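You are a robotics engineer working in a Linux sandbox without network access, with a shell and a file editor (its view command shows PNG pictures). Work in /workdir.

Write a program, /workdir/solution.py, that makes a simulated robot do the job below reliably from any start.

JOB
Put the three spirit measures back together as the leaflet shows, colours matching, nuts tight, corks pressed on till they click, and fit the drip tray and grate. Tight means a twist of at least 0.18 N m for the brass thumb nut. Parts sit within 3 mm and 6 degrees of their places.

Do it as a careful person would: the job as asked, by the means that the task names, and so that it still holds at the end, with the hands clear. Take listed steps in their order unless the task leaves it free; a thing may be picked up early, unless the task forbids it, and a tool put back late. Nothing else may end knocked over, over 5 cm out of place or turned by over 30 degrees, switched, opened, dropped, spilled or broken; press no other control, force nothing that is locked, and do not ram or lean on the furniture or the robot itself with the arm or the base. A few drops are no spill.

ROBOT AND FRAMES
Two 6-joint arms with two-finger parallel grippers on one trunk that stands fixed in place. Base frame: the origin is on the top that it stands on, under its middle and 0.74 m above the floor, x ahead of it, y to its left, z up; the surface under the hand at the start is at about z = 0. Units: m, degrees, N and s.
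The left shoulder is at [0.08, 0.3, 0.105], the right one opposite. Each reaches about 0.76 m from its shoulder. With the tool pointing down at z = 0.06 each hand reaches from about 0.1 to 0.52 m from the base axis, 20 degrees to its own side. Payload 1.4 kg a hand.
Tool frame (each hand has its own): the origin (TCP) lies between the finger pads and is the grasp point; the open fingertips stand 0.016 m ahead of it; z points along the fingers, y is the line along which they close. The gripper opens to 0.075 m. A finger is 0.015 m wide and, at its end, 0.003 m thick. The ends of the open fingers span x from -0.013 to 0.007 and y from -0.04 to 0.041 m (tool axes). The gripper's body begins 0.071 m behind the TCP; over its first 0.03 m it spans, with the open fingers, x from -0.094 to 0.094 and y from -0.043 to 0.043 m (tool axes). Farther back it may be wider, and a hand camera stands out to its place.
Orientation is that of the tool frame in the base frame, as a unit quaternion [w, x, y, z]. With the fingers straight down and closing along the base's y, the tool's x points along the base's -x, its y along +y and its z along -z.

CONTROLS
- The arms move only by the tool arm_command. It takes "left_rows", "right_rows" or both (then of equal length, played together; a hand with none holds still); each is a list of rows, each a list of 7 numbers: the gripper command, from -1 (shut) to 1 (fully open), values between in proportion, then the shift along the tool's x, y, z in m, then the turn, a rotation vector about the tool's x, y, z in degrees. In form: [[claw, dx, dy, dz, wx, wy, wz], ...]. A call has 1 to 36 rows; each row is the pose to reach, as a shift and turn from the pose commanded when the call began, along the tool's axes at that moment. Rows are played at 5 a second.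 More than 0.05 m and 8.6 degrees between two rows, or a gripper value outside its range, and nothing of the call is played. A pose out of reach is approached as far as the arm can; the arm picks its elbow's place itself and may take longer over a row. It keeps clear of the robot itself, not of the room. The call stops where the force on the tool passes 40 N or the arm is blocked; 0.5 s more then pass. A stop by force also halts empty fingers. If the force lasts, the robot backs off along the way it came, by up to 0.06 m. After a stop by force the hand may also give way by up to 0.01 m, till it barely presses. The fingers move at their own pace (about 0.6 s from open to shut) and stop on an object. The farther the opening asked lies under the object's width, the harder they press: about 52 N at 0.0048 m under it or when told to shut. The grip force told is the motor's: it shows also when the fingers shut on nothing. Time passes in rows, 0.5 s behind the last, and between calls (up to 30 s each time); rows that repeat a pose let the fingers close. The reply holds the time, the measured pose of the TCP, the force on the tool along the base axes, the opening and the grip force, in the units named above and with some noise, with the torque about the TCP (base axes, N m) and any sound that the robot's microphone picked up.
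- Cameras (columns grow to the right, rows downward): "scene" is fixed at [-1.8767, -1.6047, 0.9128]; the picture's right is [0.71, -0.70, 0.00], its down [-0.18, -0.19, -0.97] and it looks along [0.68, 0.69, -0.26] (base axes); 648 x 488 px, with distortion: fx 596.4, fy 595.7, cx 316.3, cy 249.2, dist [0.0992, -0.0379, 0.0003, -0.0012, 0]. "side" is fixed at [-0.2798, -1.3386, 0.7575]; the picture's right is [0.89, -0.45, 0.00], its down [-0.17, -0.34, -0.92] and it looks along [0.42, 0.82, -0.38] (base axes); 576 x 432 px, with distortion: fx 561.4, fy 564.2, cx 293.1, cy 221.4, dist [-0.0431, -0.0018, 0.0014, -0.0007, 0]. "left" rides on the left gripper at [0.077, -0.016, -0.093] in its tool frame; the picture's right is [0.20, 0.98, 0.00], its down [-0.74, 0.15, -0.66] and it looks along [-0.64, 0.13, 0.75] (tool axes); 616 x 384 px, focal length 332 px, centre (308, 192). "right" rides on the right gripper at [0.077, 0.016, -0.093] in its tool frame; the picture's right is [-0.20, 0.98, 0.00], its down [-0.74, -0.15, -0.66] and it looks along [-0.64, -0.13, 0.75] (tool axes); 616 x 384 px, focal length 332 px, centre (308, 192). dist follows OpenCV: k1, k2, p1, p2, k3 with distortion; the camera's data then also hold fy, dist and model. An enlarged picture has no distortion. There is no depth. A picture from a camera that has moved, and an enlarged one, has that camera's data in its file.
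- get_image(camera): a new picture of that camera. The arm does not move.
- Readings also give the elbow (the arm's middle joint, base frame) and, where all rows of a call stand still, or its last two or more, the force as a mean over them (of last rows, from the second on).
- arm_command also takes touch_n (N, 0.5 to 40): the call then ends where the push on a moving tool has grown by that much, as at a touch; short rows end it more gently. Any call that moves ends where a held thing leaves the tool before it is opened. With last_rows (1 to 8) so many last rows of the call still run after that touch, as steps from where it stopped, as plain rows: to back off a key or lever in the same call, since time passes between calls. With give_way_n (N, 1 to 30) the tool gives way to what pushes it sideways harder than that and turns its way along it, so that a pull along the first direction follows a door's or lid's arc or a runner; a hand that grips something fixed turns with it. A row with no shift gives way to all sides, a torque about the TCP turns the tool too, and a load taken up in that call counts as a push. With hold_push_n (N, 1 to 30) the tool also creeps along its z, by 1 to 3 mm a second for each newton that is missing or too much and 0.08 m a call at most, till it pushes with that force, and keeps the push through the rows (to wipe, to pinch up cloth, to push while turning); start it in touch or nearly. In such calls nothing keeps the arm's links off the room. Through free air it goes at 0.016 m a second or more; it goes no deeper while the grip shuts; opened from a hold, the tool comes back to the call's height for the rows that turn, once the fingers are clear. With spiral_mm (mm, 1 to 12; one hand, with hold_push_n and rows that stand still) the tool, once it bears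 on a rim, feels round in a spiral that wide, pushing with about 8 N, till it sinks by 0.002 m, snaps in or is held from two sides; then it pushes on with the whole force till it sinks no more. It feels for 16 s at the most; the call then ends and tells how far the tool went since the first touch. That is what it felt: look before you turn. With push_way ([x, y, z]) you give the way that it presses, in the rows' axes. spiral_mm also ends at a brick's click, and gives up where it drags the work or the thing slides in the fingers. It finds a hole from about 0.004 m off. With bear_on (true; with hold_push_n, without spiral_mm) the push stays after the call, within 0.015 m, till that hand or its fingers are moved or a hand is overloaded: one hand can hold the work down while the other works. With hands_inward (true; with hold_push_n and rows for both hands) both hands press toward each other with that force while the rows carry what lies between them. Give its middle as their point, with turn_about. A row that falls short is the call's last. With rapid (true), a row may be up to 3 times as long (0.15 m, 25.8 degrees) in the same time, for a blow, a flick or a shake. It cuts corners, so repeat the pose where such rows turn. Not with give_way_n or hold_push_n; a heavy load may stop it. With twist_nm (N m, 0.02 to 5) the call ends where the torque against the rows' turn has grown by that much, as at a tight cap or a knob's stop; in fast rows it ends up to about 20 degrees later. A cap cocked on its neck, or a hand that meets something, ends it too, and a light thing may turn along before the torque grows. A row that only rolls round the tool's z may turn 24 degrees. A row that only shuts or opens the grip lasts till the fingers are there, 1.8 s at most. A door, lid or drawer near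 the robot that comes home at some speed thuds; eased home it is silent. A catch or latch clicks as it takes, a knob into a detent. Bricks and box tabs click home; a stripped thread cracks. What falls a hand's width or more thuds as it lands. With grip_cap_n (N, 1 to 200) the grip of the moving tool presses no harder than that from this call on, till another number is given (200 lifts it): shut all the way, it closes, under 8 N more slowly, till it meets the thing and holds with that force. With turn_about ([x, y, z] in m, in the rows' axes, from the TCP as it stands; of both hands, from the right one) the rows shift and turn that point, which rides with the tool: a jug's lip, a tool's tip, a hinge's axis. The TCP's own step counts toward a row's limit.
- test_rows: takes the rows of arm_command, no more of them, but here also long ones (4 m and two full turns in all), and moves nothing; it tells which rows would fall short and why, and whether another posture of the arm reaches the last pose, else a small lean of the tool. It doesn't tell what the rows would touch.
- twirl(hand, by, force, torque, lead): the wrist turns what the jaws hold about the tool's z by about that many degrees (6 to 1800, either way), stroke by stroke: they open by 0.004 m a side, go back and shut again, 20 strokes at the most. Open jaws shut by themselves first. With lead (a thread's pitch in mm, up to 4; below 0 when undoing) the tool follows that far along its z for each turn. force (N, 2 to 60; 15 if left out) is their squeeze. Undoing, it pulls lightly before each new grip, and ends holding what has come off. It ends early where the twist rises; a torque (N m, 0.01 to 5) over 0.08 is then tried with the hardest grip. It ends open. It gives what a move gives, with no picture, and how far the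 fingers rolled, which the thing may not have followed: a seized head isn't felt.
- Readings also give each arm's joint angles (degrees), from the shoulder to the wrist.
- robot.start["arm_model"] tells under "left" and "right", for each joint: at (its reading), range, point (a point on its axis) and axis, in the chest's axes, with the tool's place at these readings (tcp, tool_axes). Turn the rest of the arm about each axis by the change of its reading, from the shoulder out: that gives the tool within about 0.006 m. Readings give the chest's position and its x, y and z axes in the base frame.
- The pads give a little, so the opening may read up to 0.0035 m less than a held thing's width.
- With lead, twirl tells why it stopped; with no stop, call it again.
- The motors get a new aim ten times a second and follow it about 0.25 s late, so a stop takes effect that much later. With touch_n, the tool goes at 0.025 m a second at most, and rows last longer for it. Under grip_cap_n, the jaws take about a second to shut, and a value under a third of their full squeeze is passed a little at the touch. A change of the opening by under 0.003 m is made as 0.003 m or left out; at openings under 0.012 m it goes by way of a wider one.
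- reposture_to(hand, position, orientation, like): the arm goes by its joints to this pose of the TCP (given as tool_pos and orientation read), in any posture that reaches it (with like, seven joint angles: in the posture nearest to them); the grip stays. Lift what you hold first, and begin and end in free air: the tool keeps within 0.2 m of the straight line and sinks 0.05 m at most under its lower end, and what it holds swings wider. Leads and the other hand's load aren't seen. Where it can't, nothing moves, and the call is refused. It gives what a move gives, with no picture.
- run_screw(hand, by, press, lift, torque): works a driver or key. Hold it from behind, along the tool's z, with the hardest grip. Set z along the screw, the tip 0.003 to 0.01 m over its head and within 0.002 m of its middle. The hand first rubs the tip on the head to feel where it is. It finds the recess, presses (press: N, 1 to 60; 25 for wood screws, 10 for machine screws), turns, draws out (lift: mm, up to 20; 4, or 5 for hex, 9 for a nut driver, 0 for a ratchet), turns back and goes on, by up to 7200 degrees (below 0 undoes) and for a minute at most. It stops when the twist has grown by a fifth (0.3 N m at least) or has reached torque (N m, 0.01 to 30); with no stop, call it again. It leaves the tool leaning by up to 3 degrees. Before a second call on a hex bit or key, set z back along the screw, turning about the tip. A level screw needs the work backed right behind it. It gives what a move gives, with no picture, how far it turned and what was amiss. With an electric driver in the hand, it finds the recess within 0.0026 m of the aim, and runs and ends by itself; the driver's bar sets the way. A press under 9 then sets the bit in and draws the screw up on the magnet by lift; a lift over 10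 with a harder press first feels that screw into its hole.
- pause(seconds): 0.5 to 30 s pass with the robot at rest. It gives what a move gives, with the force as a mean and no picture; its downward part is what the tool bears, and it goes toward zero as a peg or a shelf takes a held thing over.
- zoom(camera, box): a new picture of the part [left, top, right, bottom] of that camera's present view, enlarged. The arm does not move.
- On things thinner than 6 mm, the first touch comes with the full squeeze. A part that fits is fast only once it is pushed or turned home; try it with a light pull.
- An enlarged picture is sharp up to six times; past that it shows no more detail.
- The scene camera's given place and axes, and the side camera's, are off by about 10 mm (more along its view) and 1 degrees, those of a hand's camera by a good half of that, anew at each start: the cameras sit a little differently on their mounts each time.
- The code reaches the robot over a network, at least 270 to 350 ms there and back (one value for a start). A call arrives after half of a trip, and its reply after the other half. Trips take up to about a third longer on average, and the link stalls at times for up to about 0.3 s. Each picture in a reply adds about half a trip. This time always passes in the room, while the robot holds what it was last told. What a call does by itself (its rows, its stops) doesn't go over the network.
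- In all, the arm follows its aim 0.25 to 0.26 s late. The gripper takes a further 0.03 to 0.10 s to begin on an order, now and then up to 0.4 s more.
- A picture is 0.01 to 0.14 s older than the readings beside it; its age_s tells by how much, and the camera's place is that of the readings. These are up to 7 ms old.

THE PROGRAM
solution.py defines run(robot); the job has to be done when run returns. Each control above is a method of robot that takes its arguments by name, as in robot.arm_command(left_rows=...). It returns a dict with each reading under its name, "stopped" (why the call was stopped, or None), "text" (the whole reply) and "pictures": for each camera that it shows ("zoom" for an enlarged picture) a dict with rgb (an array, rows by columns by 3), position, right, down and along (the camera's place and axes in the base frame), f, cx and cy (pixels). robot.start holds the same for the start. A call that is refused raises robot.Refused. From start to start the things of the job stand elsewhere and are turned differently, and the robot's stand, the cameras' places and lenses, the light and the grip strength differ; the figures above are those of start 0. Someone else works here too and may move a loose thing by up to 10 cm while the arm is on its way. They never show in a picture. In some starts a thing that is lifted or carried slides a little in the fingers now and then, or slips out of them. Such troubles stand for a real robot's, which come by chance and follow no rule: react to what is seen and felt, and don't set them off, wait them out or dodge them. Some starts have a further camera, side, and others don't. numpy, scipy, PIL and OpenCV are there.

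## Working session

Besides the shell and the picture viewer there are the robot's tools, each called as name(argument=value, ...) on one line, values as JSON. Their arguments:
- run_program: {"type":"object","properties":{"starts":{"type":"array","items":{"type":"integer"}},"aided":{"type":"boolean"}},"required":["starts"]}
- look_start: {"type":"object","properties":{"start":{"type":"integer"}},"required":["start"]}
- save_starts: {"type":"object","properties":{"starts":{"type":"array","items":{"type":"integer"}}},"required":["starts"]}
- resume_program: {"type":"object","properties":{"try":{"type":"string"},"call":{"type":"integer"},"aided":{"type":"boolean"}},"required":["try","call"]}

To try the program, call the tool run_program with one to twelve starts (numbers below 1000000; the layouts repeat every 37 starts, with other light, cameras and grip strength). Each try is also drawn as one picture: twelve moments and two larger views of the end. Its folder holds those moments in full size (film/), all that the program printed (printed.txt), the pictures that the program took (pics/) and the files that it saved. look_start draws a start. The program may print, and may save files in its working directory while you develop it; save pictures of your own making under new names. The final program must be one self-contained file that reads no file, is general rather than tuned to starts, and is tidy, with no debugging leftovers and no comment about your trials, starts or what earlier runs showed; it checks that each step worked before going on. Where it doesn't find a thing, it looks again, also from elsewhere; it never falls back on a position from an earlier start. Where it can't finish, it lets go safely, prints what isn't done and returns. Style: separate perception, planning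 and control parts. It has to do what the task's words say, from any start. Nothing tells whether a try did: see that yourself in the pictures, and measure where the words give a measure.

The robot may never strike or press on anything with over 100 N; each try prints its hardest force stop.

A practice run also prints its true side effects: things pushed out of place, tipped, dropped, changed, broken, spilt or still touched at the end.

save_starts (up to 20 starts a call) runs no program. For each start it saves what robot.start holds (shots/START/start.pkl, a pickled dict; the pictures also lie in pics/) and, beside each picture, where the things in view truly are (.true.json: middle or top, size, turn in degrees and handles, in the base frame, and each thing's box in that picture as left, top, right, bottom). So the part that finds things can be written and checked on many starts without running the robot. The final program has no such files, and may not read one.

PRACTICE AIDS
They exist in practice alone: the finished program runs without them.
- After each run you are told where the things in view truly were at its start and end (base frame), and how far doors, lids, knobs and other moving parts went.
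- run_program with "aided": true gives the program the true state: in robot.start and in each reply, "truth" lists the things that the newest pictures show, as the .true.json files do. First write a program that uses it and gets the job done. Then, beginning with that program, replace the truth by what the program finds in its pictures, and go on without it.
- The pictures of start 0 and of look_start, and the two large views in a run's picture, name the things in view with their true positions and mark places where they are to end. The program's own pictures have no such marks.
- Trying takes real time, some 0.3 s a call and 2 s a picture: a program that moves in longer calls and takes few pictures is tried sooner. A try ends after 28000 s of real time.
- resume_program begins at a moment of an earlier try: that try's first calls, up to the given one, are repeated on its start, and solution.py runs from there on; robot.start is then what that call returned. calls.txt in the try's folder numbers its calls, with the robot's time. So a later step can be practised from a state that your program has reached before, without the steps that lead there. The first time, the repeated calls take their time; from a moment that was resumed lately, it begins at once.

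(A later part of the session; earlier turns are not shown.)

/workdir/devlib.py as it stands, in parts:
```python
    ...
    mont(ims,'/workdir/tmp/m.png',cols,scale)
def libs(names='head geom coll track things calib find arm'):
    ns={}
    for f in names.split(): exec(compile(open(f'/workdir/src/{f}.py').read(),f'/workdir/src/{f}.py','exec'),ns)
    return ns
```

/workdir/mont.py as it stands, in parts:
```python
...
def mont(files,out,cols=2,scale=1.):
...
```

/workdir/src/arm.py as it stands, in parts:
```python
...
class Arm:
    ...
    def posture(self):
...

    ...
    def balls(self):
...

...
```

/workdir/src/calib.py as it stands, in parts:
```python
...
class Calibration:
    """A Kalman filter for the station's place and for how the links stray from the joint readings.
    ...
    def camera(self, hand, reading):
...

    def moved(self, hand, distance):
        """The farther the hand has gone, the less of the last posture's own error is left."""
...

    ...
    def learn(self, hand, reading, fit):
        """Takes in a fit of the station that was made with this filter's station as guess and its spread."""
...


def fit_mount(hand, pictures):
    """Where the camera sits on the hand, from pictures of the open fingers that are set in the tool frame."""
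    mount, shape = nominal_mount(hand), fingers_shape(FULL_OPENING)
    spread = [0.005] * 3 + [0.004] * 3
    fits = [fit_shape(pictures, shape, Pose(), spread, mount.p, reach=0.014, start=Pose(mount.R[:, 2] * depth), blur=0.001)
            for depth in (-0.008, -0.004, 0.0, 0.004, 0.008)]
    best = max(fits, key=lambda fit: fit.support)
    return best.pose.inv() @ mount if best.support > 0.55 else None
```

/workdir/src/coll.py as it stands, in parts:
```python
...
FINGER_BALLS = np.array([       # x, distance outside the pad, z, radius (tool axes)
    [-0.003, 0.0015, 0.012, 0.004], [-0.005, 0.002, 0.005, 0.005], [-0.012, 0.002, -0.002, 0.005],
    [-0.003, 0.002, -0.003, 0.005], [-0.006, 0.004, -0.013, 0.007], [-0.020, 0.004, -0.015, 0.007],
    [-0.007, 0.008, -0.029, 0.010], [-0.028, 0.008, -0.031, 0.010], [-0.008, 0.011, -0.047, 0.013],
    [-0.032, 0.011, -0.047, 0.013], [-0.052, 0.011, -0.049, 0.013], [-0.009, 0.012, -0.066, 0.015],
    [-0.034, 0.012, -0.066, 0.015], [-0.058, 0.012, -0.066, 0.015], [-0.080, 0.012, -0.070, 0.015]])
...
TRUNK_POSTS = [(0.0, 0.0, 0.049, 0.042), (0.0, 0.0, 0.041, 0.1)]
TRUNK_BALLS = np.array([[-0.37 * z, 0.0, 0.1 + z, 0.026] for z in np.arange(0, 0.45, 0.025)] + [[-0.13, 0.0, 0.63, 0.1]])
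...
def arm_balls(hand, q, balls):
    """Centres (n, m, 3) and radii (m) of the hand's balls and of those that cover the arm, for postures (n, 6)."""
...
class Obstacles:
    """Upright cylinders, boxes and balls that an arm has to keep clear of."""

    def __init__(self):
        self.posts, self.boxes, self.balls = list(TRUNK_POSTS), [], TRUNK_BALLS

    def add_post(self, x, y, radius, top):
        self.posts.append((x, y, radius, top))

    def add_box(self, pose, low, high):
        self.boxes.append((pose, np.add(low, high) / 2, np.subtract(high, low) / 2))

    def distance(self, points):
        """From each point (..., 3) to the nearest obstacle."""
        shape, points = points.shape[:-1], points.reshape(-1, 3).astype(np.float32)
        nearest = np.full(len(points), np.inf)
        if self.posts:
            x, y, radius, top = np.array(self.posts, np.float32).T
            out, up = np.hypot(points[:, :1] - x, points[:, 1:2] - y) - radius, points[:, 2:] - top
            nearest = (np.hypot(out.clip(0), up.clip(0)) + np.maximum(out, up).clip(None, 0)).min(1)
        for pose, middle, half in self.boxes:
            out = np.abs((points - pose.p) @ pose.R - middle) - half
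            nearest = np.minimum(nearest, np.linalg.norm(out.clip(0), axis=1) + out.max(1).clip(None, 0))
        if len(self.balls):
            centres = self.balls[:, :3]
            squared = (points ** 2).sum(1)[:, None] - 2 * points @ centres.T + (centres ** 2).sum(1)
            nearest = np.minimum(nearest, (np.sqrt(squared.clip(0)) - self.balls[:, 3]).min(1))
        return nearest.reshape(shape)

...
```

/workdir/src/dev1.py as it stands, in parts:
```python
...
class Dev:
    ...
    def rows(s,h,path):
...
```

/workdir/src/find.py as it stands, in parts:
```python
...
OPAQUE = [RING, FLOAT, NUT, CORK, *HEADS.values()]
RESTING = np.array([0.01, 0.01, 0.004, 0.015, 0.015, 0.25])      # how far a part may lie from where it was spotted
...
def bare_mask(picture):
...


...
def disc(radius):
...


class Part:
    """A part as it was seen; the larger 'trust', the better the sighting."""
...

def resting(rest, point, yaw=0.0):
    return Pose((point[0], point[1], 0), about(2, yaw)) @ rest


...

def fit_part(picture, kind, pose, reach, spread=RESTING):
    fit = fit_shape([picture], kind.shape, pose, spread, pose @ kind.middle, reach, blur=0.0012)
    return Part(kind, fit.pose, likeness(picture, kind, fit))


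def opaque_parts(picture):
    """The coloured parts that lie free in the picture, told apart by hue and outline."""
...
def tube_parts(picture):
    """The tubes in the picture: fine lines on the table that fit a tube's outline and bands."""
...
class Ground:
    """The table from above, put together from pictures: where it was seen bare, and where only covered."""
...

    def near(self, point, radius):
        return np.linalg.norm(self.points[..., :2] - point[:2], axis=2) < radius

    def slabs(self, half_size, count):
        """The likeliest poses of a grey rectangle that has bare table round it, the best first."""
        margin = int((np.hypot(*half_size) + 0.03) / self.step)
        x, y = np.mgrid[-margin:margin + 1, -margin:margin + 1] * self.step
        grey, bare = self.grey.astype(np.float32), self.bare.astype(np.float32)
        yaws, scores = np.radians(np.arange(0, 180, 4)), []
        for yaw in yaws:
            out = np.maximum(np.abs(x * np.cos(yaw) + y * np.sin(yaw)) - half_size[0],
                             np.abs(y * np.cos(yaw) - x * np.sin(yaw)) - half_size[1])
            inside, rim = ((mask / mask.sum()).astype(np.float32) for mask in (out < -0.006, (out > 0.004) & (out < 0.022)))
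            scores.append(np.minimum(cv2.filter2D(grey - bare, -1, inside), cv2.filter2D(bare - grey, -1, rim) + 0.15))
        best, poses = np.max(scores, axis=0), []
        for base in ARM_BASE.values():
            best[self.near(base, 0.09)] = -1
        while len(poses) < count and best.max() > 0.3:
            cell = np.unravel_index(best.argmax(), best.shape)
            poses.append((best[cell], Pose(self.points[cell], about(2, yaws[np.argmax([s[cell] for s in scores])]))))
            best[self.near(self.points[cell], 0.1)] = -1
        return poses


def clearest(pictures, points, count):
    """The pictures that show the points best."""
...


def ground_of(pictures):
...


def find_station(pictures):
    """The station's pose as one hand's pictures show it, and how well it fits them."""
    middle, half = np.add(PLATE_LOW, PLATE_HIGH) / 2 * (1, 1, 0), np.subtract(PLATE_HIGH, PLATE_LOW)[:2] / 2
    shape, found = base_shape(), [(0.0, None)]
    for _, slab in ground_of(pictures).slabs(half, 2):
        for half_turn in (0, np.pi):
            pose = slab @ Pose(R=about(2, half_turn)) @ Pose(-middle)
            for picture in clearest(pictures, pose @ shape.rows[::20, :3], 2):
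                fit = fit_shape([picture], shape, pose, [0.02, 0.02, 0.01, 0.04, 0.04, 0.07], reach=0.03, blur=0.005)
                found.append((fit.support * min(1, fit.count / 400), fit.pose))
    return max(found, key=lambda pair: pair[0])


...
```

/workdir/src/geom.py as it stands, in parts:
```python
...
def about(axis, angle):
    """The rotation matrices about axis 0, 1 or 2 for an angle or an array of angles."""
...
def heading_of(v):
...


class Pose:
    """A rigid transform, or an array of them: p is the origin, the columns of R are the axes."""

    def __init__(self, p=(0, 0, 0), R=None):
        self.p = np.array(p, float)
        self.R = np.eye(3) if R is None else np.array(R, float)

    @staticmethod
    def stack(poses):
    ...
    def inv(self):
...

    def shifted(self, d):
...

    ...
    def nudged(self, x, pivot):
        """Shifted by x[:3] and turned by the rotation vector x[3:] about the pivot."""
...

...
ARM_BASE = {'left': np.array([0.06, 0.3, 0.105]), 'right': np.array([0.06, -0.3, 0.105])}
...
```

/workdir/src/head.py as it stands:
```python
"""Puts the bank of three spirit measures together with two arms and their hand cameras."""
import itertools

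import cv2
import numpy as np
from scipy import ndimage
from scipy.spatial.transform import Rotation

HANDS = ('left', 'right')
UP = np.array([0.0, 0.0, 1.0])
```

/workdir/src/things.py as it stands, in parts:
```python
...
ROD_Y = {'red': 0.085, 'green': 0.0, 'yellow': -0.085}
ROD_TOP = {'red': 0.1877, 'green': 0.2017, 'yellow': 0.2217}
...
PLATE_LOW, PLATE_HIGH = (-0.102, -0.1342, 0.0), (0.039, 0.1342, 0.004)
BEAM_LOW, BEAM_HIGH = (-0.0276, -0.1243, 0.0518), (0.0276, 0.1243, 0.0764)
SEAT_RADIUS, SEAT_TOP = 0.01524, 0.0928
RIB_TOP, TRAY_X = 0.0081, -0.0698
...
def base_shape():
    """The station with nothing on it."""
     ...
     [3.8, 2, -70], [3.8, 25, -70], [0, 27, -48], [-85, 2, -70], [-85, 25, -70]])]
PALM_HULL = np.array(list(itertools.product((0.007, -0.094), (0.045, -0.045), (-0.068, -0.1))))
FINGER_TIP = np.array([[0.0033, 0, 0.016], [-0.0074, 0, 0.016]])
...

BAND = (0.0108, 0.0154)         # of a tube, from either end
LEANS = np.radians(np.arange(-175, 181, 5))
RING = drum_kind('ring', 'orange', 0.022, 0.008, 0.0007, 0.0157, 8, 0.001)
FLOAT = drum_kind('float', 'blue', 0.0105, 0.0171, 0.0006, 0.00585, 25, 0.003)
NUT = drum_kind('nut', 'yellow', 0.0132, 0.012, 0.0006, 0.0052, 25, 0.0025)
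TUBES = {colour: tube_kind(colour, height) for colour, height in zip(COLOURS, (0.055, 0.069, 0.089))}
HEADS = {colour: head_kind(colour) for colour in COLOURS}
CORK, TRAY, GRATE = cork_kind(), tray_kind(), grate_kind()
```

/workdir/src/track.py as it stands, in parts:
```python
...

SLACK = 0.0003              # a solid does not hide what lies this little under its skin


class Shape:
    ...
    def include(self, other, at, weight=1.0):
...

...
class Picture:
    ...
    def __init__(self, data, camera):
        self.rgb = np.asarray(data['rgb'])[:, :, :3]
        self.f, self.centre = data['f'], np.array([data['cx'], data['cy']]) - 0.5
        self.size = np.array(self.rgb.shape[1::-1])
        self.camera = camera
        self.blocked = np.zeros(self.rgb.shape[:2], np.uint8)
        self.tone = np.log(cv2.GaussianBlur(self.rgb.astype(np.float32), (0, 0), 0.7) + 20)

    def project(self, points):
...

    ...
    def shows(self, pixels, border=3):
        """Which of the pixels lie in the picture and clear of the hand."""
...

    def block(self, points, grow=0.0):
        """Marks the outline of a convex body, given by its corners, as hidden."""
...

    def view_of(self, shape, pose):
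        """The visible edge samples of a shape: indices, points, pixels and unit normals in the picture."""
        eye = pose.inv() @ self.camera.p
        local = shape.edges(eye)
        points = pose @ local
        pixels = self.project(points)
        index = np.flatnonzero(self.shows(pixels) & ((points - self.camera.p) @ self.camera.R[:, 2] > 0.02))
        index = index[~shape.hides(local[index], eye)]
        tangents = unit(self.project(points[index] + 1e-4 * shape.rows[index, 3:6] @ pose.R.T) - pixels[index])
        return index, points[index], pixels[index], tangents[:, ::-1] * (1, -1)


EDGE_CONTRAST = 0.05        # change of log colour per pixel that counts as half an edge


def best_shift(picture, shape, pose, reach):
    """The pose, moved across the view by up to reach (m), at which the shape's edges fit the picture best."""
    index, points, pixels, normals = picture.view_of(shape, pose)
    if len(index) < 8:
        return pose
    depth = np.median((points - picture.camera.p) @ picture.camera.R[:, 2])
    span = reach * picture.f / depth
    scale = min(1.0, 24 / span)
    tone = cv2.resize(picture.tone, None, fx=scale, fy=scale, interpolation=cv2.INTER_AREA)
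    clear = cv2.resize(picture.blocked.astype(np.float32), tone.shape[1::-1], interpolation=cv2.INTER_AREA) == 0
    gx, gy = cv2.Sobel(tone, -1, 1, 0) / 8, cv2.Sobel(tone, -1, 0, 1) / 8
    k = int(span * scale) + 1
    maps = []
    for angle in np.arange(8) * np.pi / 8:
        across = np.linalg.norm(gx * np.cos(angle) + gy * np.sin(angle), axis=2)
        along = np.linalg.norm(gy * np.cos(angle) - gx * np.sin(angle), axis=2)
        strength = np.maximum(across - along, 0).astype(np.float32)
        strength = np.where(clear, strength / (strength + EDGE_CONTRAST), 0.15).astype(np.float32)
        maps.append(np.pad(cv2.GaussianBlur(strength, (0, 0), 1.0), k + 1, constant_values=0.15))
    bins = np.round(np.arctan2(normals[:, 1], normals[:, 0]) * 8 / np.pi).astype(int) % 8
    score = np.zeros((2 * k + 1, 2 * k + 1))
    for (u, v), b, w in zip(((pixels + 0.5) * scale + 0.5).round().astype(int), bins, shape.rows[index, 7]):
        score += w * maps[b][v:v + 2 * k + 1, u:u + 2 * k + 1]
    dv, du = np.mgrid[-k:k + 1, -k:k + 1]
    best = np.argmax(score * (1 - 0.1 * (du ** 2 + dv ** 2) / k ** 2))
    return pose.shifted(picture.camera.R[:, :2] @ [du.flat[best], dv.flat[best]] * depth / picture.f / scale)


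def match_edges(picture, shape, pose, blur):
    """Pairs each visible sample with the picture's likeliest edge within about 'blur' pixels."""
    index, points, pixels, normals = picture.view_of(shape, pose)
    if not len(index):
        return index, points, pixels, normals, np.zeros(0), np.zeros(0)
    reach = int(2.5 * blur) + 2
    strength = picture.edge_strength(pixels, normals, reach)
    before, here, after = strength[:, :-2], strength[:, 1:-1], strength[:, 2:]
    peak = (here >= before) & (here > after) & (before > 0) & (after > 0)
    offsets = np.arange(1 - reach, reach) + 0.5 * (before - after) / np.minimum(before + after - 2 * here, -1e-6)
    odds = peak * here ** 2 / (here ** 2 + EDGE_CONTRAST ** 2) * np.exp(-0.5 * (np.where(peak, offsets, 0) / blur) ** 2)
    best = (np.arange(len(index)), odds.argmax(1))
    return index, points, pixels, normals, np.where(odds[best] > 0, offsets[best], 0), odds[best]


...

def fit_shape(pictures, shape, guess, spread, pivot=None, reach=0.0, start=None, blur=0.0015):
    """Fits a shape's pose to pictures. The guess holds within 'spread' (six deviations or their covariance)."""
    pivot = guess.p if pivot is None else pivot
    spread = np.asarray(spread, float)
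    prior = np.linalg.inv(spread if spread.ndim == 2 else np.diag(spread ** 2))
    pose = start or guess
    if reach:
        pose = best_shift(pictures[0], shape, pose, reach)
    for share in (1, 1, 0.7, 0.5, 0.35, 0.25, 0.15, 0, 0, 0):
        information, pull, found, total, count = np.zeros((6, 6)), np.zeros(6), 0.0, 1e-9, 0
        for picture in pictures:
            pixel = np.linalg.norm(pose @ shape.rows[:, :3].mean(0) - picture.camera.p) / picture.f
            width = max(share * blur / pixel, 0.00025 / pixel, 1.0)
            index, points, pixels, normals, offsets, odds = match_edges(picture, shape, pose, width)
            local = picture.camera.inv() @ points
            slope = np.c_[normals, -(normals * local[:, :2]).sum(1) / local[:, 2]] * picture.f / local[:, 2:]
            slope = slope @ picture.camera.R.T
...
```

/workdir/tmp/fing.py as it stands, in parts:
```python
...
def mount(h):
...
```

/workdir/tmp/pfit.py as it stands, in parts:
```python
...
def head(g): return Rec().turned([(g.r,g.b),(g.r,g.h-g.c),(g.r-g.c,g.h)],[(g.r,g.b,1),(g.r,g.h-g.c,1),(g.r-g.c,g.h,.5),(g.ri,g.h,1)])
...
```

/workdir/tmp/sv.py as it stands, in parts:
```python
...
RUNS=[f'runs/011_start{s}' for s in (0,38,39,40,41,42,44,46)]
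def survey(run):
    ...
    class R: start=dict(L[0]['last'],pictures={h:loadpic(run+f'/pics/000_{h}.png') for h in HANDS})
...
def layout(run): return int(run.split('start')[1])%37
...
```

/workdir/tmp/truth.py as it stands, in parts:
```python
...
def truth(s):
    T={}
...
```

View /workdir/tmp/m.png

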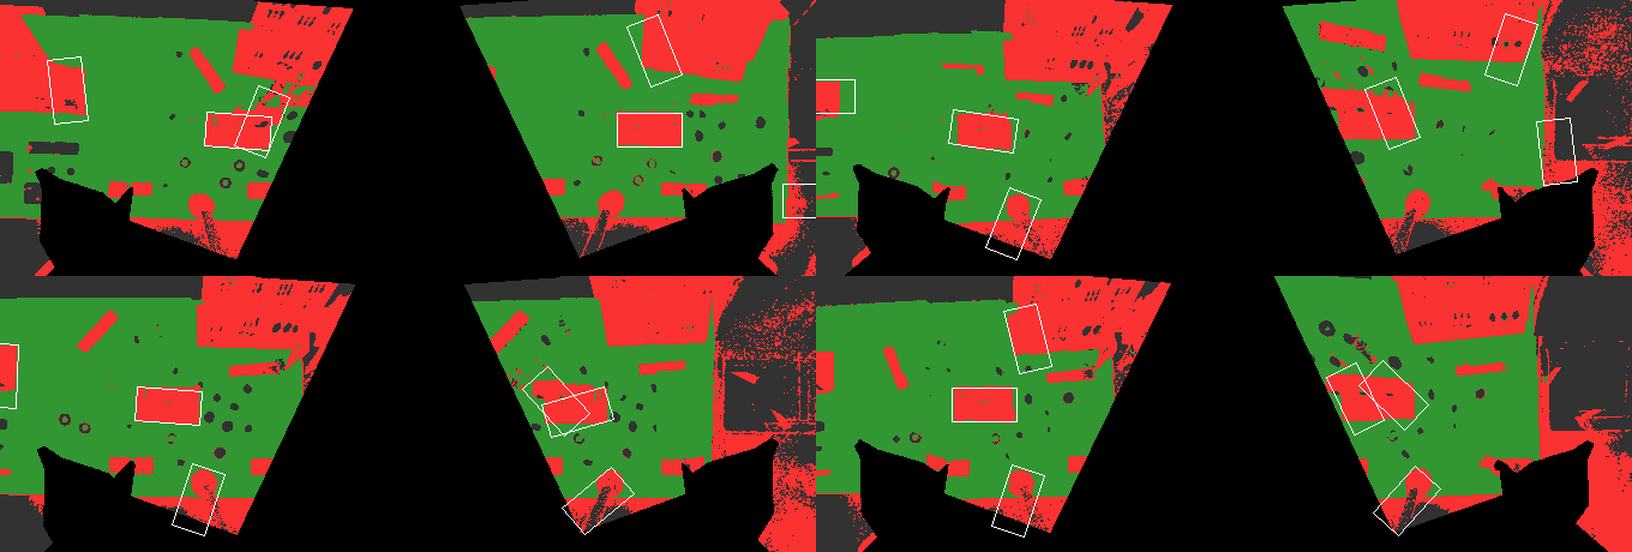

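```bash
cd /workdir && python3 - <<'E'
s=open('src/track.py').read()
old=s[s.index('def best_shift('):s.index('def match_edges(')]
new='''def best_shift(picture, shape, poses, reach):
    """Of the poses, each moved across the view by up to reach (m), the one whose edges fit the picture best."""
    depth = max(0.03, (picture.camera.inv() @ (poses[0] @ shape.rows[:, :3].mean(0)))[2])
    span = reach * picture.f / depth
    scale = min(1.0, 24 / span)
    k = int(span * scale) + 1
    maps = [np.pad(edges, k + 1, constant_values=0.15) for edges in picture.edge_maps(scale)]
    dv, du = np.mgrid[-k:k + 1, -k:k + 1]
    best = (0.0, poses[0])
    for pose in poses:
        index, _, pixels, normals = picture.view_of(shape, pose)
        bins = np.round(np.arctan2(normals[:, 1], normals[:, 0]) * 8 / np.pi).astype(int) % 8
        score = np.zeros(du.shape, np.float32)
        for (u, v), b, w in zip(((pixels + 0.5) * scale + 0.5).round().astype(int), bins, shape.rows[index, 7]):
            score += w * maps[b][v:v + 2 * k + 1, u:u + 2 * k + 1]
        score *= (1 - 0.1 * (du ** 2 + dv ** 2) / k ** 2) / (shape.rows[index, 7].sum() + 10)
        if len(index) >= 8 and score.max() > best[0]:
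            shift = np.array([du.flat[score.argmax()], dv.flat[score.argmax()]]) * depth / picture.f / scale
            best = (score.max(), pose.shifted(picture.camera.R[:, :2] @ shift))
    return best[1]


'''
s=s.replace(old,new)
s=s.replace('''    def view_of(self, shape, pose):''','''    def edge_maps(self, scale):
        """At that scale, for eight directions, how much each pixel looks like an edge across that direction."""
        if scale not in self.maps:
            tone = cv2.resize(self.tone, None, fx=scale, fy=scale, interpolation=cv2.INTER_AREA)
            gx, gy = cv2.Sobel(tone, -1, 1, 0) / 8, cv2.Sobel(tone, -1, 0, 1) / 8
            xx, xy, yy = (gx * gx).sum(2), (gx * gy).sum(2), (gy * gy).sum(2)
            angles = np.arange(8, dtype=np.float32)[:, None, None] * np.float32(np.pi / 8)
            across = np.sqrt(np.abs(xx * np.cos(angles) ** 2 + xy * np.sin(2 * angles) + yy * np.sin(angles) ** 2))
            strength = np.maximum(across - np.roll(across, 4, axis=0), 0)
            self.maps[scale] = strength / (strength + EDGE_CONTRAST)
        size = self.maps[scale].shape[:0:-1]
        clear = cv2.resize(self.blocked.astype(np.float32), size, interpolation=cv2.INTER_AREA) == 0
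        return [cv2.GaussianBlur(np.where(clear, edges, np.float32(0.15)), (0, 0), 1.0) for edges in self.maps[scale]]

    def view_of(self, shape, pose):''')
s=s.replace("        self.camera = camera\n","        self.camera, self.maps = camera, {}\n")
s=s.replace("\n\nEDGE_CONTRAST = 0.05        # change of log colour per pixel that counts as half an edge\n","")
s=s.replace("under its skin\n","under its skin\nEDGE_CONTRAST = 0.05        # change of log colour per pixel that counts as half an edge\n")
s=s.replace("reach=0.0, start=None, blur=0.0015):","reach=0.0, starts=None, blur=0.0015):")
s=s.replace('''The guess holds within 'spread' (six deviations or their covariance)."""''','''The guess holds within 'spread' (six deviations or their covariance).

    With a reach, it first seeks that far round the starts, or round the guess."""''')
s=s.replace('''    pose = start or guess
    if reach:
        pose = best_shift(pictures[0], shape, pose, reach)
''','''    starts = starts or [guess]
    pose = best_shift(pictures[0], shape, starts, reach) if reach else starts[0]
''')
s=s.replace("scale = min(1.0, 24 / span)","scale = 0.75 ** max(0, round(np.log(24 / span) / np.log(0.75)))")
open('src/track.py','w').write(s)
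s=open('src/calib.py').read()
s=s.replace("start=Pose(mount.R[:, 2] * depth), blur=0.001)","starts=[Pose(mount.R[:, 2] * depth)], blur=0.001)")
open('src/calib.py','w').write(s)

s=open('src/find.py').read()
old=s[s.index('def find_station('):]
new='''def turned_about(pose, pivot, degrees):
    return [pose.nudged(np.r_[0, 0, 0, 0, 0, np.radians(turn)], pivot) for turn in degrees]


def find_station(pictures):
    """How well the station fits one hand's pictures, and its pose in them."""
    middle, half = np.add(PLATE_LOW, PLATE_HIGH) / 2 * (1, 1, 0), np.subtract(PLATE_HIGH, PLATE_LOW)[:2] / 2
    shape, found = base_shape(), [(0.0, None)]
    for _, slab in ground_of(pictures).slabs(half, 2):
        for pose in turned_about(slab @ Pose(-middle), slab.p, (0, 180)):
            for picture in clearest(pictures, pose @ shape.rows[::20, :3], 2):
                fit = fit_shape([picture], shape, pose, [0.03, 0.03, 0.02, 0.06, 0.06, 0.3], reach=0.04, blur=0.006,
                                starts=turned_about(pose, slab.p, range(-20, 21, 4)))
                found.append((fit.support * min(1, fit.count / 400), fit.pose))
    return max(found, key=lambda pair: pair[0])


def long_parts(pictures):
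    """The tray and the grate, as far as the pictures show them."""
    found = []
    for _, slab in ground_of(pictures).slabs((0.025, 0.108), 4):
        options = [fit_part(picture, kind, slab, 0.02, turns=range(-8, 9, 2)) for kind in (TRAY, GRATE)
                   for picture in clearest(pictures, slab @ (kind.cells * (1.3, 1.1, 1)), 2)]
        found.append(max(options, key=lambda part: part.trust))
    return [part for part in found if part.trust > 0.25]


class Room:
    """What stands on and behind the table besides the job's things, as a field of distances.

    Whatever hides the table is taken to rise steeply from its front edge; behind the table stands the wall."""

    STEP, STEEPNESS, LOW_THING = 0.01, 3.3, 0.03

    def __init__(self, pictures, station, parts):
        self.ground = ground = Ground(pictures, station, (-0.9, -1.1), (0.7, 1.2), self.STEP)
        covers = [part.pose @ part.kind.cells for part in parts]
        covers.append(station @ np.mgrid[-0.1:0.09:0.02, -0.14:0.15:0.02, 0:1].reshape(3, -1).T)
        known = np.zeros_like(ground.bare)
        known[ground.cells(np.vstack(covers))] = True
        clear = ndimage.binary_opening(ground.bare, disc(1)) | ndimage.binary_dilation(known, disc(3))
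        for point in (np.zeros(3), *ARM_BASE.values()):
            clear |= ground.near(point, 0.13)
        row = np.arange(len(clear))[:, None]
        last_clear = np.maximum.accumulate(np.where(clear, row, -1), axis=0)
        height = np.where(last_clear < 0, 0, (row - last_clear) * self.STEP * self.STEEPNESS)
        self.height = np.maximum(ndimage.grey_opening(height, size=(1, 6)), height.clip(None, self.LOW_THING))
        back = last_clear[-1]
        self.height[int(np.median(back[back > np.percentile(back, 90) - 8])):] = 1
        free = (np.arange(70) + 0.5) * self.STEP > self.height[..., None]
        self.field = ((ndimage.distance_transform_edt(free) - 0.7) * self.STEP).astype(np.float32)

    def distance(self, points):
        cells = (self.ground.frame.inv() @ points - (*self.ground.low, self.STEP / 2)) / self.STEP
        return ndimage.map_coordinates(self.field, cells.T, order=1, mode='nearest')
'''
s=s.replace(old,new)
s=s.replace('''def fit_part(picture, kind, pose, reach, spread=RESTING):
    fit = fit_shape([picture], kind.shape, pose, spread, pose @ kind.middle, reach, blur=0.0012)
''','''def fit_part(picture, kind, pose, reach, spread=RESTING, turns=(0,)):
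    middle = pose @ kind.middle
    fit = fit_shape([picture], kind.shape, pose, spread, middle, reach, turned_about(pose, middle, turns), blur=0.0012)
''')
t=s[s.index('def turned_about('):s.index('def find_station(')]
s=s.replace(t,'').replace('def resting(rest',t+'def resting(rest')
s=s.replace('''    def near(self, point, radius):''','''    def cells(self, points):
        index = np.round(((self.frame.inv() @ points)[..., :2] - self.low) / self.step).astype(int)
        return tuple(np.moveaxis(np.clip(index, 0, np.subtract(self.bare.shape, 1)), -1, 0))

    def near(self, point, radius):''')
s=s.replace("poses.append((best[cell], Pose(self.points[cell], about(2, yaws[np.argmax([s[cell] for s in scores])]))))","poses.append(Pose(self.points[cell], about(2, yaws[np.argmax([score[cell] for score in scores])])))")
s=s.replace("for _, slab in","for slab in")
open('src/find.py','w').write(s)

s=open('src/coll.py').read()
s=s.replace('''    """Upright cylinders, boxes and balls that an arm has to keep clear of."""

    def __init__(self):
        self.posts, self.boxes, self.balls = list(TRUNK_POSTS), [], TRUNK_BALLS
''','''    """The room and the upright cylinders, boxes and balls that an arm has to keep clear of."""

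    def __init__(self, room=None):
        self.room, self.posts, self.boxes, self.balls = room, list(TRUNK_POSTS), [], TRUNK_BALLS
''')
old=s[s.index("        nearest = np.full(len(points), np.inf)"):s.index("        for pose, middle, half in self.boxes")]
s=s.replace(old,'''        x, y, radius, top = np.array(self.posts, np.float32).T
        out, up = np.hypot(points[:, :1] - x, points[:, 1:2] - y) - radius, points[:, 2:] - top
        nearest = (np.hypot(out.clip(0), up.clip(0)) + np.maximum(out, up).clip(None, 0)).min(1)
''')
old=s[s.index("        if len(self.balls):"):s.index("        return nearest.reshape(shape)")]
s=s.replace(old,'''        centres, radii = self.balls[:, :3].astype(np.float32), self.balls[:, 3].astype(np.float32)
        squared = (points ** 2).sum(1)[:, None] - 2 * points @ centres.T + (centres ** 2).sum(1)
        nearest = np.minimum(nearest, (np.sqrt(squared.clip(0)) - radii).min(1))
        if self.room:
            nearest = np.minimum(nearest, self.room.distance(points))
''')
open('src/coll.py','w').write(s)
E
cat > src/scene.py <<'E'


# ---------------------------------------------------------------- perception: what is where

def goal_of(kind, colour=None):
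    """Where a part belongs, in the station's frame."""
    if not kind.round:
        return Pose((TRAY_X, 0, PLATE_HIGH[2] + TRAY_FLOOR * (kind is GRATE)))
    stack = [RING, TUBES[colour], HEADS[colour], NUT, CORK]
    feet = BEAM_HIGH[2] + np.cumsum([0, RING.height, TUBES[colour].height - SPIGOT, HEADS[colour].height, NUT.height])
    return Pose((0, ROD_Y[colour], SEAT_TOP if kind is FLOAT else feet[stack.index(kind)]))


class Scene:
    """The station with what is fitted to it, the loose parts and the room."""

    def __init__(self):
        self.calibration = Calibration()
        self.fitted = []                # kind, colour of its rod
        self.loose = []
        self.room = None

    @property
    def station(self):
        return self.calibration.station

    def station_shape(self):
        shape = base_shape()
        for kind, colour in self.fitted:
            shape.include(kind.shape, goal_of(kind, colour).p, weight=0.35)
        return shape

    def locate_station(self, pictures, pivot=None):
        """Fits the station to pictures from one posture, learns from that and corrects their cameras."""
        calibration, hand, reading = self.calibration, pictures[0].hand, pictures[0].reading
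        pivot = self.station @ (0, 0, 0.1) if pivot is None else pivot
        spread, shape = calibration.spread(hand, reading, pivot), self.station_shape()
        doubt = np.sqrt(np.diag(spread))
        turns = (0, -3, 3, -6, 6) if doubt[5] > 0.025 else (0,)
        fit = fit_shape(pictures, shape, self.station, spread, pivot, min(0.08, 3 * doubt[:3].max() + 0.002),
                        turned_about(self.station, pivot, turns), np.clip(doubt[:3].max(), 0.0015, 0.006))
        found = fit.support > 0.5 and fit.count > 40
        if found:
            calibration.learn(hand, reading, fit)
            self.correct(pictures)
        return found

    def correct(self, pictures):
        for picture in pictures:
            picture.camera = self.calibration.camera(picture.hand, picture.reading)

    def on_station(self, point):
        local = (self.station.inv() @ point)[:2]
        return (local > PLATE_LOW[:2]).all() and (local < PLATE_HIGH[:2]).all()

    def without_station(self, picture):
        """A copy of the picture in which the station and the trunk count as hidden."""
        picture = copy.copy(picture)
        picture.blocked = picture.blocked.copy()
        picture.block(self.station @ corners_of(PLATE_LOW, PLATE_HIGH))
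        picture.block(self.station @ corners_of(BEAM_LOW, BEAM_HIGH))
        for colour, y in ROD_Y.items():
            picture.block(self.station @ corners_of((-0.005, y - 0.005, 0.07), (0.005, y + 0.005, ROD_TOP[colour])))
        for kind, colour in self.fitted:
            picture.block(self.station @ goal_of(kind, colour) @ kind.hull)
        picture.block(corners_of((-0.035, -0.035, 0), (0.035, 0.035, 0.1)))
        return picture

    def take_in(self, pictures):
        """Brings the list of loose parts up to date with wide pictures."""
        pictures = [self.without_station(picture) for picture in pictures]
        sightings = []
        for picture in pictures:
            self.loose = [part for part in self.loose if not is_gone(picture, part)]
            for part in opaque_parts(picture) + tube_parts(picture):
                part.trust *= min(1.0, 0.4 / np.linalg.norm(part.middle - picture.camera.p))
                sightings.append(part)
        for hand in {picture.hand for picture in pictures}:
            sightings += long_parts([picture for picture in pictures if picture.hand == hand])
        kept = []
        for part in sorted(sightings, key=lambda part: -part.trust) + self.loose:
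            if not self.on_station(part.middle) and not any(overlap(part, other) for other in kept):
                kept.append(part)
        self.loose = kept

    def obstacles(self, other_arm, without=None, bare_rod=None):
        """All that is in an arm's way, but for one loose part or for what is on one rod."""
        obstacles, station = Obstacles(self.room), self.station
        obstacles.add_box(station, np.subtract(PLATE_LOW, (0, 0, 0.01)), (*PLATE_HIGH[:2], RIB_TOP))
        obstacles.add_box(station, (*BEAM_LOW[:2], 0), BEAM_HIGH)
        for colour, y in ROD_Y.items():
            obstacles.add_box(station, (-0.052, y - 0.004, 0.044), (0, y + 0.004, 0.064))
            obstacles.add_post(*(station @ (0, y, 0))[:2], 0.004 * (colour != bare_rod), ROD_TOP[colour])
            obstacles.add_post(*(station @ (0, y, 0))[:2], SEAT_RADIUS * (colour != bare_rod), SEAT_TOP)
        fitted = [Part(kind, station @ goal_of(kind, colour)) for kind, colour in self.fitted
                  if bare_rod is None or colour != bare_rod]
        for part in fitted + [part for part in self.loose if part is not without]:
            kind = part.kind
            if kind.round and part.upright:
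                obstacles.add_post(*part.middle[:2], kind.half_size[0], part.middle[2] + kind.height / 2)
            else:
                obstacles.add_box(part.pose, (*-kind.half_size, 0), (*kind.half_size, kind.height))
        centres, radii = arm_balls(other_arm.hand, other_arm.posture[None], other_arm.balls)
        obstacles.balls = np.vstack([obstacles.balls, np.c_[centres[0], radii + 0.01][len(FINGER_BALLS) % 2::2]])
        obstacles.add_post(*ARM_BASE[other_arm.hand][:2], 0.05, 0.15)
        return obstacles


def overlap(one, other):
    """Whether two sightings claim the same place."""
    a, b = ((part.pose @ part.kind.cells)[:, :2] for part in (one, other))
    if one.kind.round and other.kind.round:
        return np.linalg.norm((one.middle - other.middle)[:2]) < 0.03
    return np.linalg.norm(a[:, None] - b, axis=2).min() < 0.008


def is_gone(picture, part):
    """Whether the picture shows bare table where an opaque part was."""
    pixels = picture.project(part.pose @ np.vstack([part.kind.cells, part.kind.hull]))
    if part.kind in TUBES.values() or picture.shows(pixels).mean() < (1 if part.kind.round else 0.5):
        return False
    inside = np.zeros_like(picture.blocked)
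    cv2.fillConvexPoly(inside, cv2.convexHull(pixels.round().astype(np.int32)), 1)
    return bare_mask(picture)[(inside > 0) & (picture.blocked == 0)].mean() > 0.93
E
python3 - <<'E'
import re
s=open('/workdir/src/head.py').read().replace("import itertools","import copy\nimport itertools");open('/workdir/src/head.py','w').write(s)
s=open('/workdir/src/geom.py').read().replace("class Pose:","def corners_of(low, high):\n    return np.array(list(itertools.product(*zip(low, high))))\n\n\nclass Pose:");open('/workdir/src/geom.py','w').write(s)
s=open('/workdir/src/things.py').read()
s=s.replace("PALM_HULL = np.array(list(itertools.product((0.007, -0.094), (0.045, -0.045), (-0.068, -0.1))))","PALM_HULL = corners_of((-0.094, -0.045, -0.1), (0.007, 0.045, -0.068))")
s=s.replace("BAND = (0.0108","SPIGOT, TRAY_FLOOR = 0.0064, 0.003\nBAND = (0.0108")
open('/workdir/src/things.py','w').write(s)
for f in('devlib.py','tmp/sv.py'):
    s=open('/workdir/'+f).read().replace('calib find arm','calib find scene arm');open('/workdir/'+f,'w').write(s)
E
cat > tmp/a.py <<'E'
from sv import *
import time
I=[]
for run in RUNS:
    cal,P=survey(run);t0=time.time();S=Scene();S.calibration=cal
    F={h:find_station([p for p in P if p.hand==h]) for h in HANDS};h0=max(F,key=lambda h:F[h][0]);st=F[h0][1]
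    cal.state[:3]=(*st.p[:2],heading_of(st.R[:,0]));t1=time.time();oks=[]
    for h in sorted(HANDS,key=lambda h:h!=h0):
        for p in clearest([p for p in P if p.hand==h],cal.station@base_shape().rows[::20,:3],2):
            cal.moved(h,.1);S.correct([p]);oks.append(int(S.locate_station([p])))
    S.correct(P);t2=time.time();S.take_in(P);t3=time.time();S.room=Room(P,cal.station,S.loose)
    print(run[-7:],[round(float(f[0]),2) for f in F.values()],oks,cal.state[:3].round(3),'t %.1f %.1f %.1f %.1f'%(t1-t0,t2-t1,t3-t2,time.time()-t3))
    TR=truth(layout(run));E=[];used=set()
    for t in TR:
        p=min(S.loose,key=lambda p:np.linalg.norm(p.middle-t['centre']));d=np.linalg.norm(p.middle-t['centre'])
        ok=all(w in t['name'] for w in p.kind.name.split()) and d<.04
        if ok: E.append(d);used.add(id(p))
        else: print('   MISSED',t['name'],t['centre'],'nearest',p.kind.name,round(d,3))
    print('   err',np.percentile(E,[50,100]).round(3),'tubes/long',[round(float(p.trust),2) for p in S.loose if id(p) in used and p.kind not in OPAQUE],'others:',[(p.kind.name,*p.middle[:2].round(2).tolist(),round(float(p.trust),2)) for p in S.loose if id(p) not in used])
    g=S.room.ground;im=np.dstack([np.clip(S.room.height*500+60*(S.room.height>0),0,255),g.bare*110,g.seen*60]).astype(np.uint8)
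    for p in S.loose: im[g.cells(p.pose@p.kind.cells)]=255
    I.append(Image.fromarray(im[::-1,::-1]))
mont(I,'tmp/m.png',4,2)
E
python3 tmp/a.py
```

```text
_start0 [0.35, 0.75] [1, 1, 1, 1] [ 0.338 -0.15  -0.001] t 3.6 0.5 9.4 0.3
   err [0.008 0.01 ] tubes/long [0.89, 0.86, 0.53, 0.45, 0.41] others: [('tray', -0.1, -0.19, 0.83), ('tray', -0.1, 0.2, 0.7), ('cork', 0.22, -0.39, 0.7), ('cork', 0.31, -0.44, 0.68), ('nut', 0.24, -0.44, 0.68), ('nut', 0.09, -0.47, 0.62), ('red tube', 0.06, 0.3, 0.45), ('tray', 0.47, 0.53, 0.45), ('red tube', 0.07, -0.3, 0.44), ('tray', 0.63, -0.31, 0.42), ('red tube', 0.0, -0.37, 0.22), ('red tube', 0.17, 1.07, 0.21), ('red tube', 0.49, 0.02, 0.19), ('red tube', 0.09, 0.33, 0.19), ('yellow tube', 0.18, -0.09, 0.18), ('red tube', 0.09, -0.34, 0.18), ('red tube', 0.74, -0.36, 0.15), ('red tube', 0.18, 1.02, 0.12), ('red tube', 0.57, 0.59, 0.12), ('red tube', 0.13, 1.11, 0.11)]
start38 [0.73, 0.75] [1, 1, 1, 1] [ 0.352 -0.149 -0.011] t 4.0 0.5 9.9 0.3
   MISSED brass thumb nut [0.109, -0.451, 0.006] nearest red head 0.099
   MISSED bottle cork [0.116, -0.545, 0.012] nearest red head 0.137
   err [0.007 0.01 ] tubes/long [0.84, 0.8, 0.48, 0.46, 0.33] others: [('float', 0.09, 0.15, 0.75), ('float', 0.37, 0.13, 0.74), ('nut', 0.13, 0.56, 0.71), ('cork', 0.14, -0.25, 0.68), ('nut', 0.38, -0.33, 0.68), ('tray', 0.66, -0.16, 0.49), ('tray', 0.46, 0.52, 0.46), ('tray', 0.53, -0.51, 0.4), ('red tube', 0.09, 0.31, 0.39), ('red tube', 0.08, -0.32, 0.38), ('tray', -0.09, -0.17, 0.31), ('tray', -0.08, 0.16, 0.31), ('red tube', 0.23, -0.41, 0.31), ('red tube', 0.26, 1.06, 0.24), ('red tube', 0.04, 0.01, 0.23), ('red tube', 0.18, -0.12, 0.23), ('red tube', 0.48, -0.08, 0.21), ('red tube', 0.11, -0.3, 0.2), ('yellow tube', 0.48, -0.24, 0.18), ('red tube',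 0.44, 1.29, 0.17), ('red tube', 0.19, 1.06, 0.15), ('yellow tube', 0.2, 1.02, 0.13), ('red tube', 0.59, 0.59, 0.12)]
start39 [0.35, 0.76] [1, 1, 1, 1] [ 0.349 -0.148  0.005] t 3.5 0.5 9.9 0.3
   MISSED brass thumb nut [0.426, -0.169, 0.006] nearest green head 0.083
   err [0.006 0.01 ] tubes/long [0.89, 0.87, 0.57, 0.51, 0.42] others: [('cork', 0.15, -0.2, 0.68), ('nut', 0.51, -0.31, 0.68), ('float', 0.45, -0.07, 0.67), ('cork', 0.34, -0.63, 0.58), ('tray', 0.48, 0.53, 0.48), ('tray', 0.65, -0.27, 0.47), ('red tube', 0.07, 0.3, 0.46), ('red tube', 0.04, -0.3, 0.46), ('tray', 0.22, -0.75, 0.38), ('red tube', 0.42, -0.46, 0.35), ('tray', -0.09, -0.16, 0.34), ('red tube', 0.51, 0.07, 0.33), ('tray', -0.09, 0.19, 0.32), ('red tube', 0.1, -0.34, 0.29), ('red tube', 0.08, 0.33, 0.28), ('red tube', 0.28, -0.31, 0.26), ('red tube', 0.24, -0.31, 0.24), ('red tube', 0.1, -0.3, 0.23), ('red tube', 0.19, 1.07, 0.21), ('red tube', 0.04, -0.0, 0.19), ('red tube', 0.0, -0.37, 0.17), ('red tube', 0.22, -0.35, 0.17), ('red tube', 0.48, -0.36, 0.14), ('red tube', 0.58, 0.6, 0.12)]
start40 [0.79, 0.76] [1, 1, 1, 1] [ 0.357 -0.139  0.803] t 4.2 0.4 9.5 0.3
   MISSED blue float [-0.057, -0.042, 0.009] nearest float 0.082
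   err [0.012 0.018] tubes/long [0.9, 0.76, 0.54, 0.46, 0.44] others: [('ring', 0.08, 0.14, 0.78), ('ring', 0.08, -0.04, 0.77), ('nut', 0.31, 0.04, 0.72), ('cork', 0.43, -0.07, 0.6), ('tray', 0.56, 0.03, 0.49), ('grate', 0.64, -0.42, 0.44), ('tray', 0.78, -0.55, 0.42), ('red tube', 0.09, -0.28, 0.38), ('red tube', 0.07, 0.31, 0.37), ('red tube', 0.09, -0.31, 0.36), ('red tube', 0.04, 0.01, 0.36), ('red tube', 0.16, 0.27, 0.35), ('red tube', 0.03, 0.31, 0.35), ('red tube', 0.17, -0.43, 0.33), ('red tube', 0.27, -0.33, 0.32), ('red tube', 0.26, -0.44, 0.29), ('red tube', 0.19, 0.2, 0.26), ('red tube', 0.52, -0.38, 0.25), ('red tube', 0.22, 0.27, 0.24), ('red tube', 0.66, 0.05, 0.23), ('red tube', 0.34, 0.27, 0.22), ('red tube', 0.14, -0.49, 0.22), ('red tube', 0.18, -0.4, 0.18), ('red tube', 0.49, -0.33, 0.13)]
start41 [0.69, 0.34] [1, 1, 1, 1] [ 0.348  0.142 -0.004] t 3.9 0.4 9.2 0.3
   MISSED orange seal ring [0.413, 0.115, 0.004] nearest nut 0.095
   MISSED orange seal ring [0.114, 0.561, 0.004] nearest ring 0.205
   MISSED yellow-banded sight tube [0.292, 0.507, 0.045] nearest red tube 0.047
   err [0.016 0.024] tubes/long [0.87, 0.81, 0.45, 0.29] others: [('nut', 0.1, -0.15, 0.75), ('cork', 0.18, -0.15, 0.73), ('nut', 0.45, -0.26, 0.71), ('cork', 0.28, -0.15, 0.7), ('tray', 0.34, -0.48, 0.61), ('nut', 0.15, 0.85, 0.6), ('tray', 0.63, 0.28, 0.58), ('nut', 0.15, 0.92, 0.56), ('tray', 0.64, 0.0, 0.46), ('tray', 0.46, 0.79, 0.41), ('red tube', 0.09, 0.28, 0.39), ('red tube', 0.38, -0.48, 0.38), ('green tube', 0.46, 0.36, 0.37), ('red tube', 0.07, -0.29, 0.35), ('red tube', 0.04, 0.0, 0.33), ('red tube', 0.05, -0.35, 0.29), ('red tube', 0.09, -0.35, 0.28), ('red tube', -0.08, -0.11, 0.25), ('red tube', 0.33, 0.49, 0.24), ('yellow tube', 0.14, 0.01, 0.23), ('red tube', 0.02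, -0.04, 0.19), ('red tube', 0.53, -0.33, 0.17), ('red tube', 0.59, 0.86, 0.12)]
start42 [0.76, 0.78] [1, 1, 1, 1] [0.354 0.15  0.006] t 3.7 0.5 9.9 0.3
   err [0.007 0.013] tubes/long [0.87, 0.87, 0.51, 0.39, 0.32] others: [('float', 0.23, 0.31, 0.78), ('nut', 0.35, -0.06, 0.69), ('cork', 0.31, -0.13, 0.65), ('cork', 0.39, -0.19, 0.63), ('nut', 0.13, 0.87, 0.61), ('tray', 0.39, -0.45, 0.58), ('nut', 0.13, 0.95, 0.57), ('tray', 0.45, 0.82, 0.41), ('red tube', 0.08, -0.32, 0.39), ('red tube', 0.09, 0.25, 0.37), ('tray', -0.08, -0.14, 0.35), ('red tube', 0.09, 0.32, 0.35), ('red tube', 0.09, -0.09, 0.28), ('red tube', -0.08, 0.27, 0.24), ('red tube', 0.18, 0.17, 0.22), ('red tube', 0.01, 0.04, 0.22), ('red tube', 0.11, -0.33, 0.21), ('red tube', 0.1, 0.28, 0.21), ('red tube', 0.22, -0.45, 0.21), ('red tube', 0.03, -0.04, 0.2), ('red tube', 0.57, -0.34, 0.2), ('red tube', 0.05, -0.0, 0.2), ('red tube', 0.2, -0.09, 0.19), ('red tube', 0.65, 0.38, 0.13)]
start44 [0.75, 0.76] [1, 1, 1, 1] [0.292 0.1   0.008] t 3.9 0.5 10.1 0.3
   MISSED blue float [-0.027, 0.322, 0.009] nearest red tube 0.103
   MISSED green-banded sight tube [0.183, 0.553, 0.035] nearest red tube 0.019
   err [0.008 0.016] tubes/long [0.87, 0.86, 0.47, 0.36] others: [('ring', 0.06, 0.07, 0.78), ('float', 0.17, 0.48, 0.75), ('float', 0.18, 0.38, 0.75), ('cork', 0.14, -0.06, 0.65), ('nut', 0.06, 0.83, 0.62), ('tray', 0.3, -0.51, 0.6), ('nut', 0.06, 0.92, 0.57), ('nut', 0.47, -0.36, 0.42), ('tray', 0.4, 0.78, 0.42), ('tray', 0.6, -0.03, 0.41), ('red tube', 0.08, -0.29, 0.4), ('red tube', 0.07, 0.32, 0.39), ('red tube', 0.06, -0.32, 0.35), ('red tube', 0.07, -0.25, 0.3), ('green tube', 0.42, 0.02, 0.29), ('red tube', 0.09, -0.34, 0.25), ('red tube', 0.16, 0.11, 0.24), ('red tube', 0.06, -0.4, 0.24), ('red tube',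 -0.14, 0.29, 0.23), ('yellow tube', 0.38, 0.4, 0.21), ('red tube', 0.51, 0.14, 0.2), ('red tube', 0.27, 0.29, 0.2), ('red tube', 0.17, 0.57, 0.18), ('red tube', -0.02, 0.85, 0.15), ('green tube', 0.54, -0.46, 0.14), ('red tube', 0.52, 0.88, 0.12)]
start46 [0.77, 0.29] [1, 1, 1, 1] [ 0.348  0.145 -0.019] t 3.8 0.4 9.8 0.4
   MISSED yellow-banded sight tube [0.473, 0.169, 0.045] nearest red tube 0.018
   err [0.008 0.014] tubes/long [0.89, 0.87, 0.46, 0.42] others: [('nut', 0.19, 0.0, 0.71), ('green head', 0.46, 0.07, 0.69), ('cork', 0.1, 0.05, 0.68), ('nut', 0.15, 0.86, 0.62), ('cork', 0.46, -0.06, 0.61), ('nut', 0.15, 0.94, 0.57), ('tray', 0.37, -0.47, 0.53), ('tray', -0.1, -0.18, 0.48), ('red tube', 0.05, 0.29, 0.47), ('tray', 0.49, 0.81, 0.45), ('red tube', 0.08, 0.32, 0.4), ('tray', 0.63, -0.01, 0.39), ('red tube', 0.48, 0.16, 0.35), ('red tube', 0.06, -0.34, 0.31), ('red tube', 0.09, -0.29, 0.28), ('red tube', 0.15, 0.12, 0.28), ('yellow tube', 0.33, -0.08, 0.23), ('red tube', 0.04, 0.0, 0.22), ('red tube', 0.5, 0.14, 0.21), ('red tube', 0.05, 0.81, 0.15), ('red tube', 0.43, -0.36, 0.15), ('red tube', 0.59, 0.88, 0.12), ('yellow tube', 0.12, 1.3, 0.1), ('red tube', 0.03, 1.56, 0.08)]
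```

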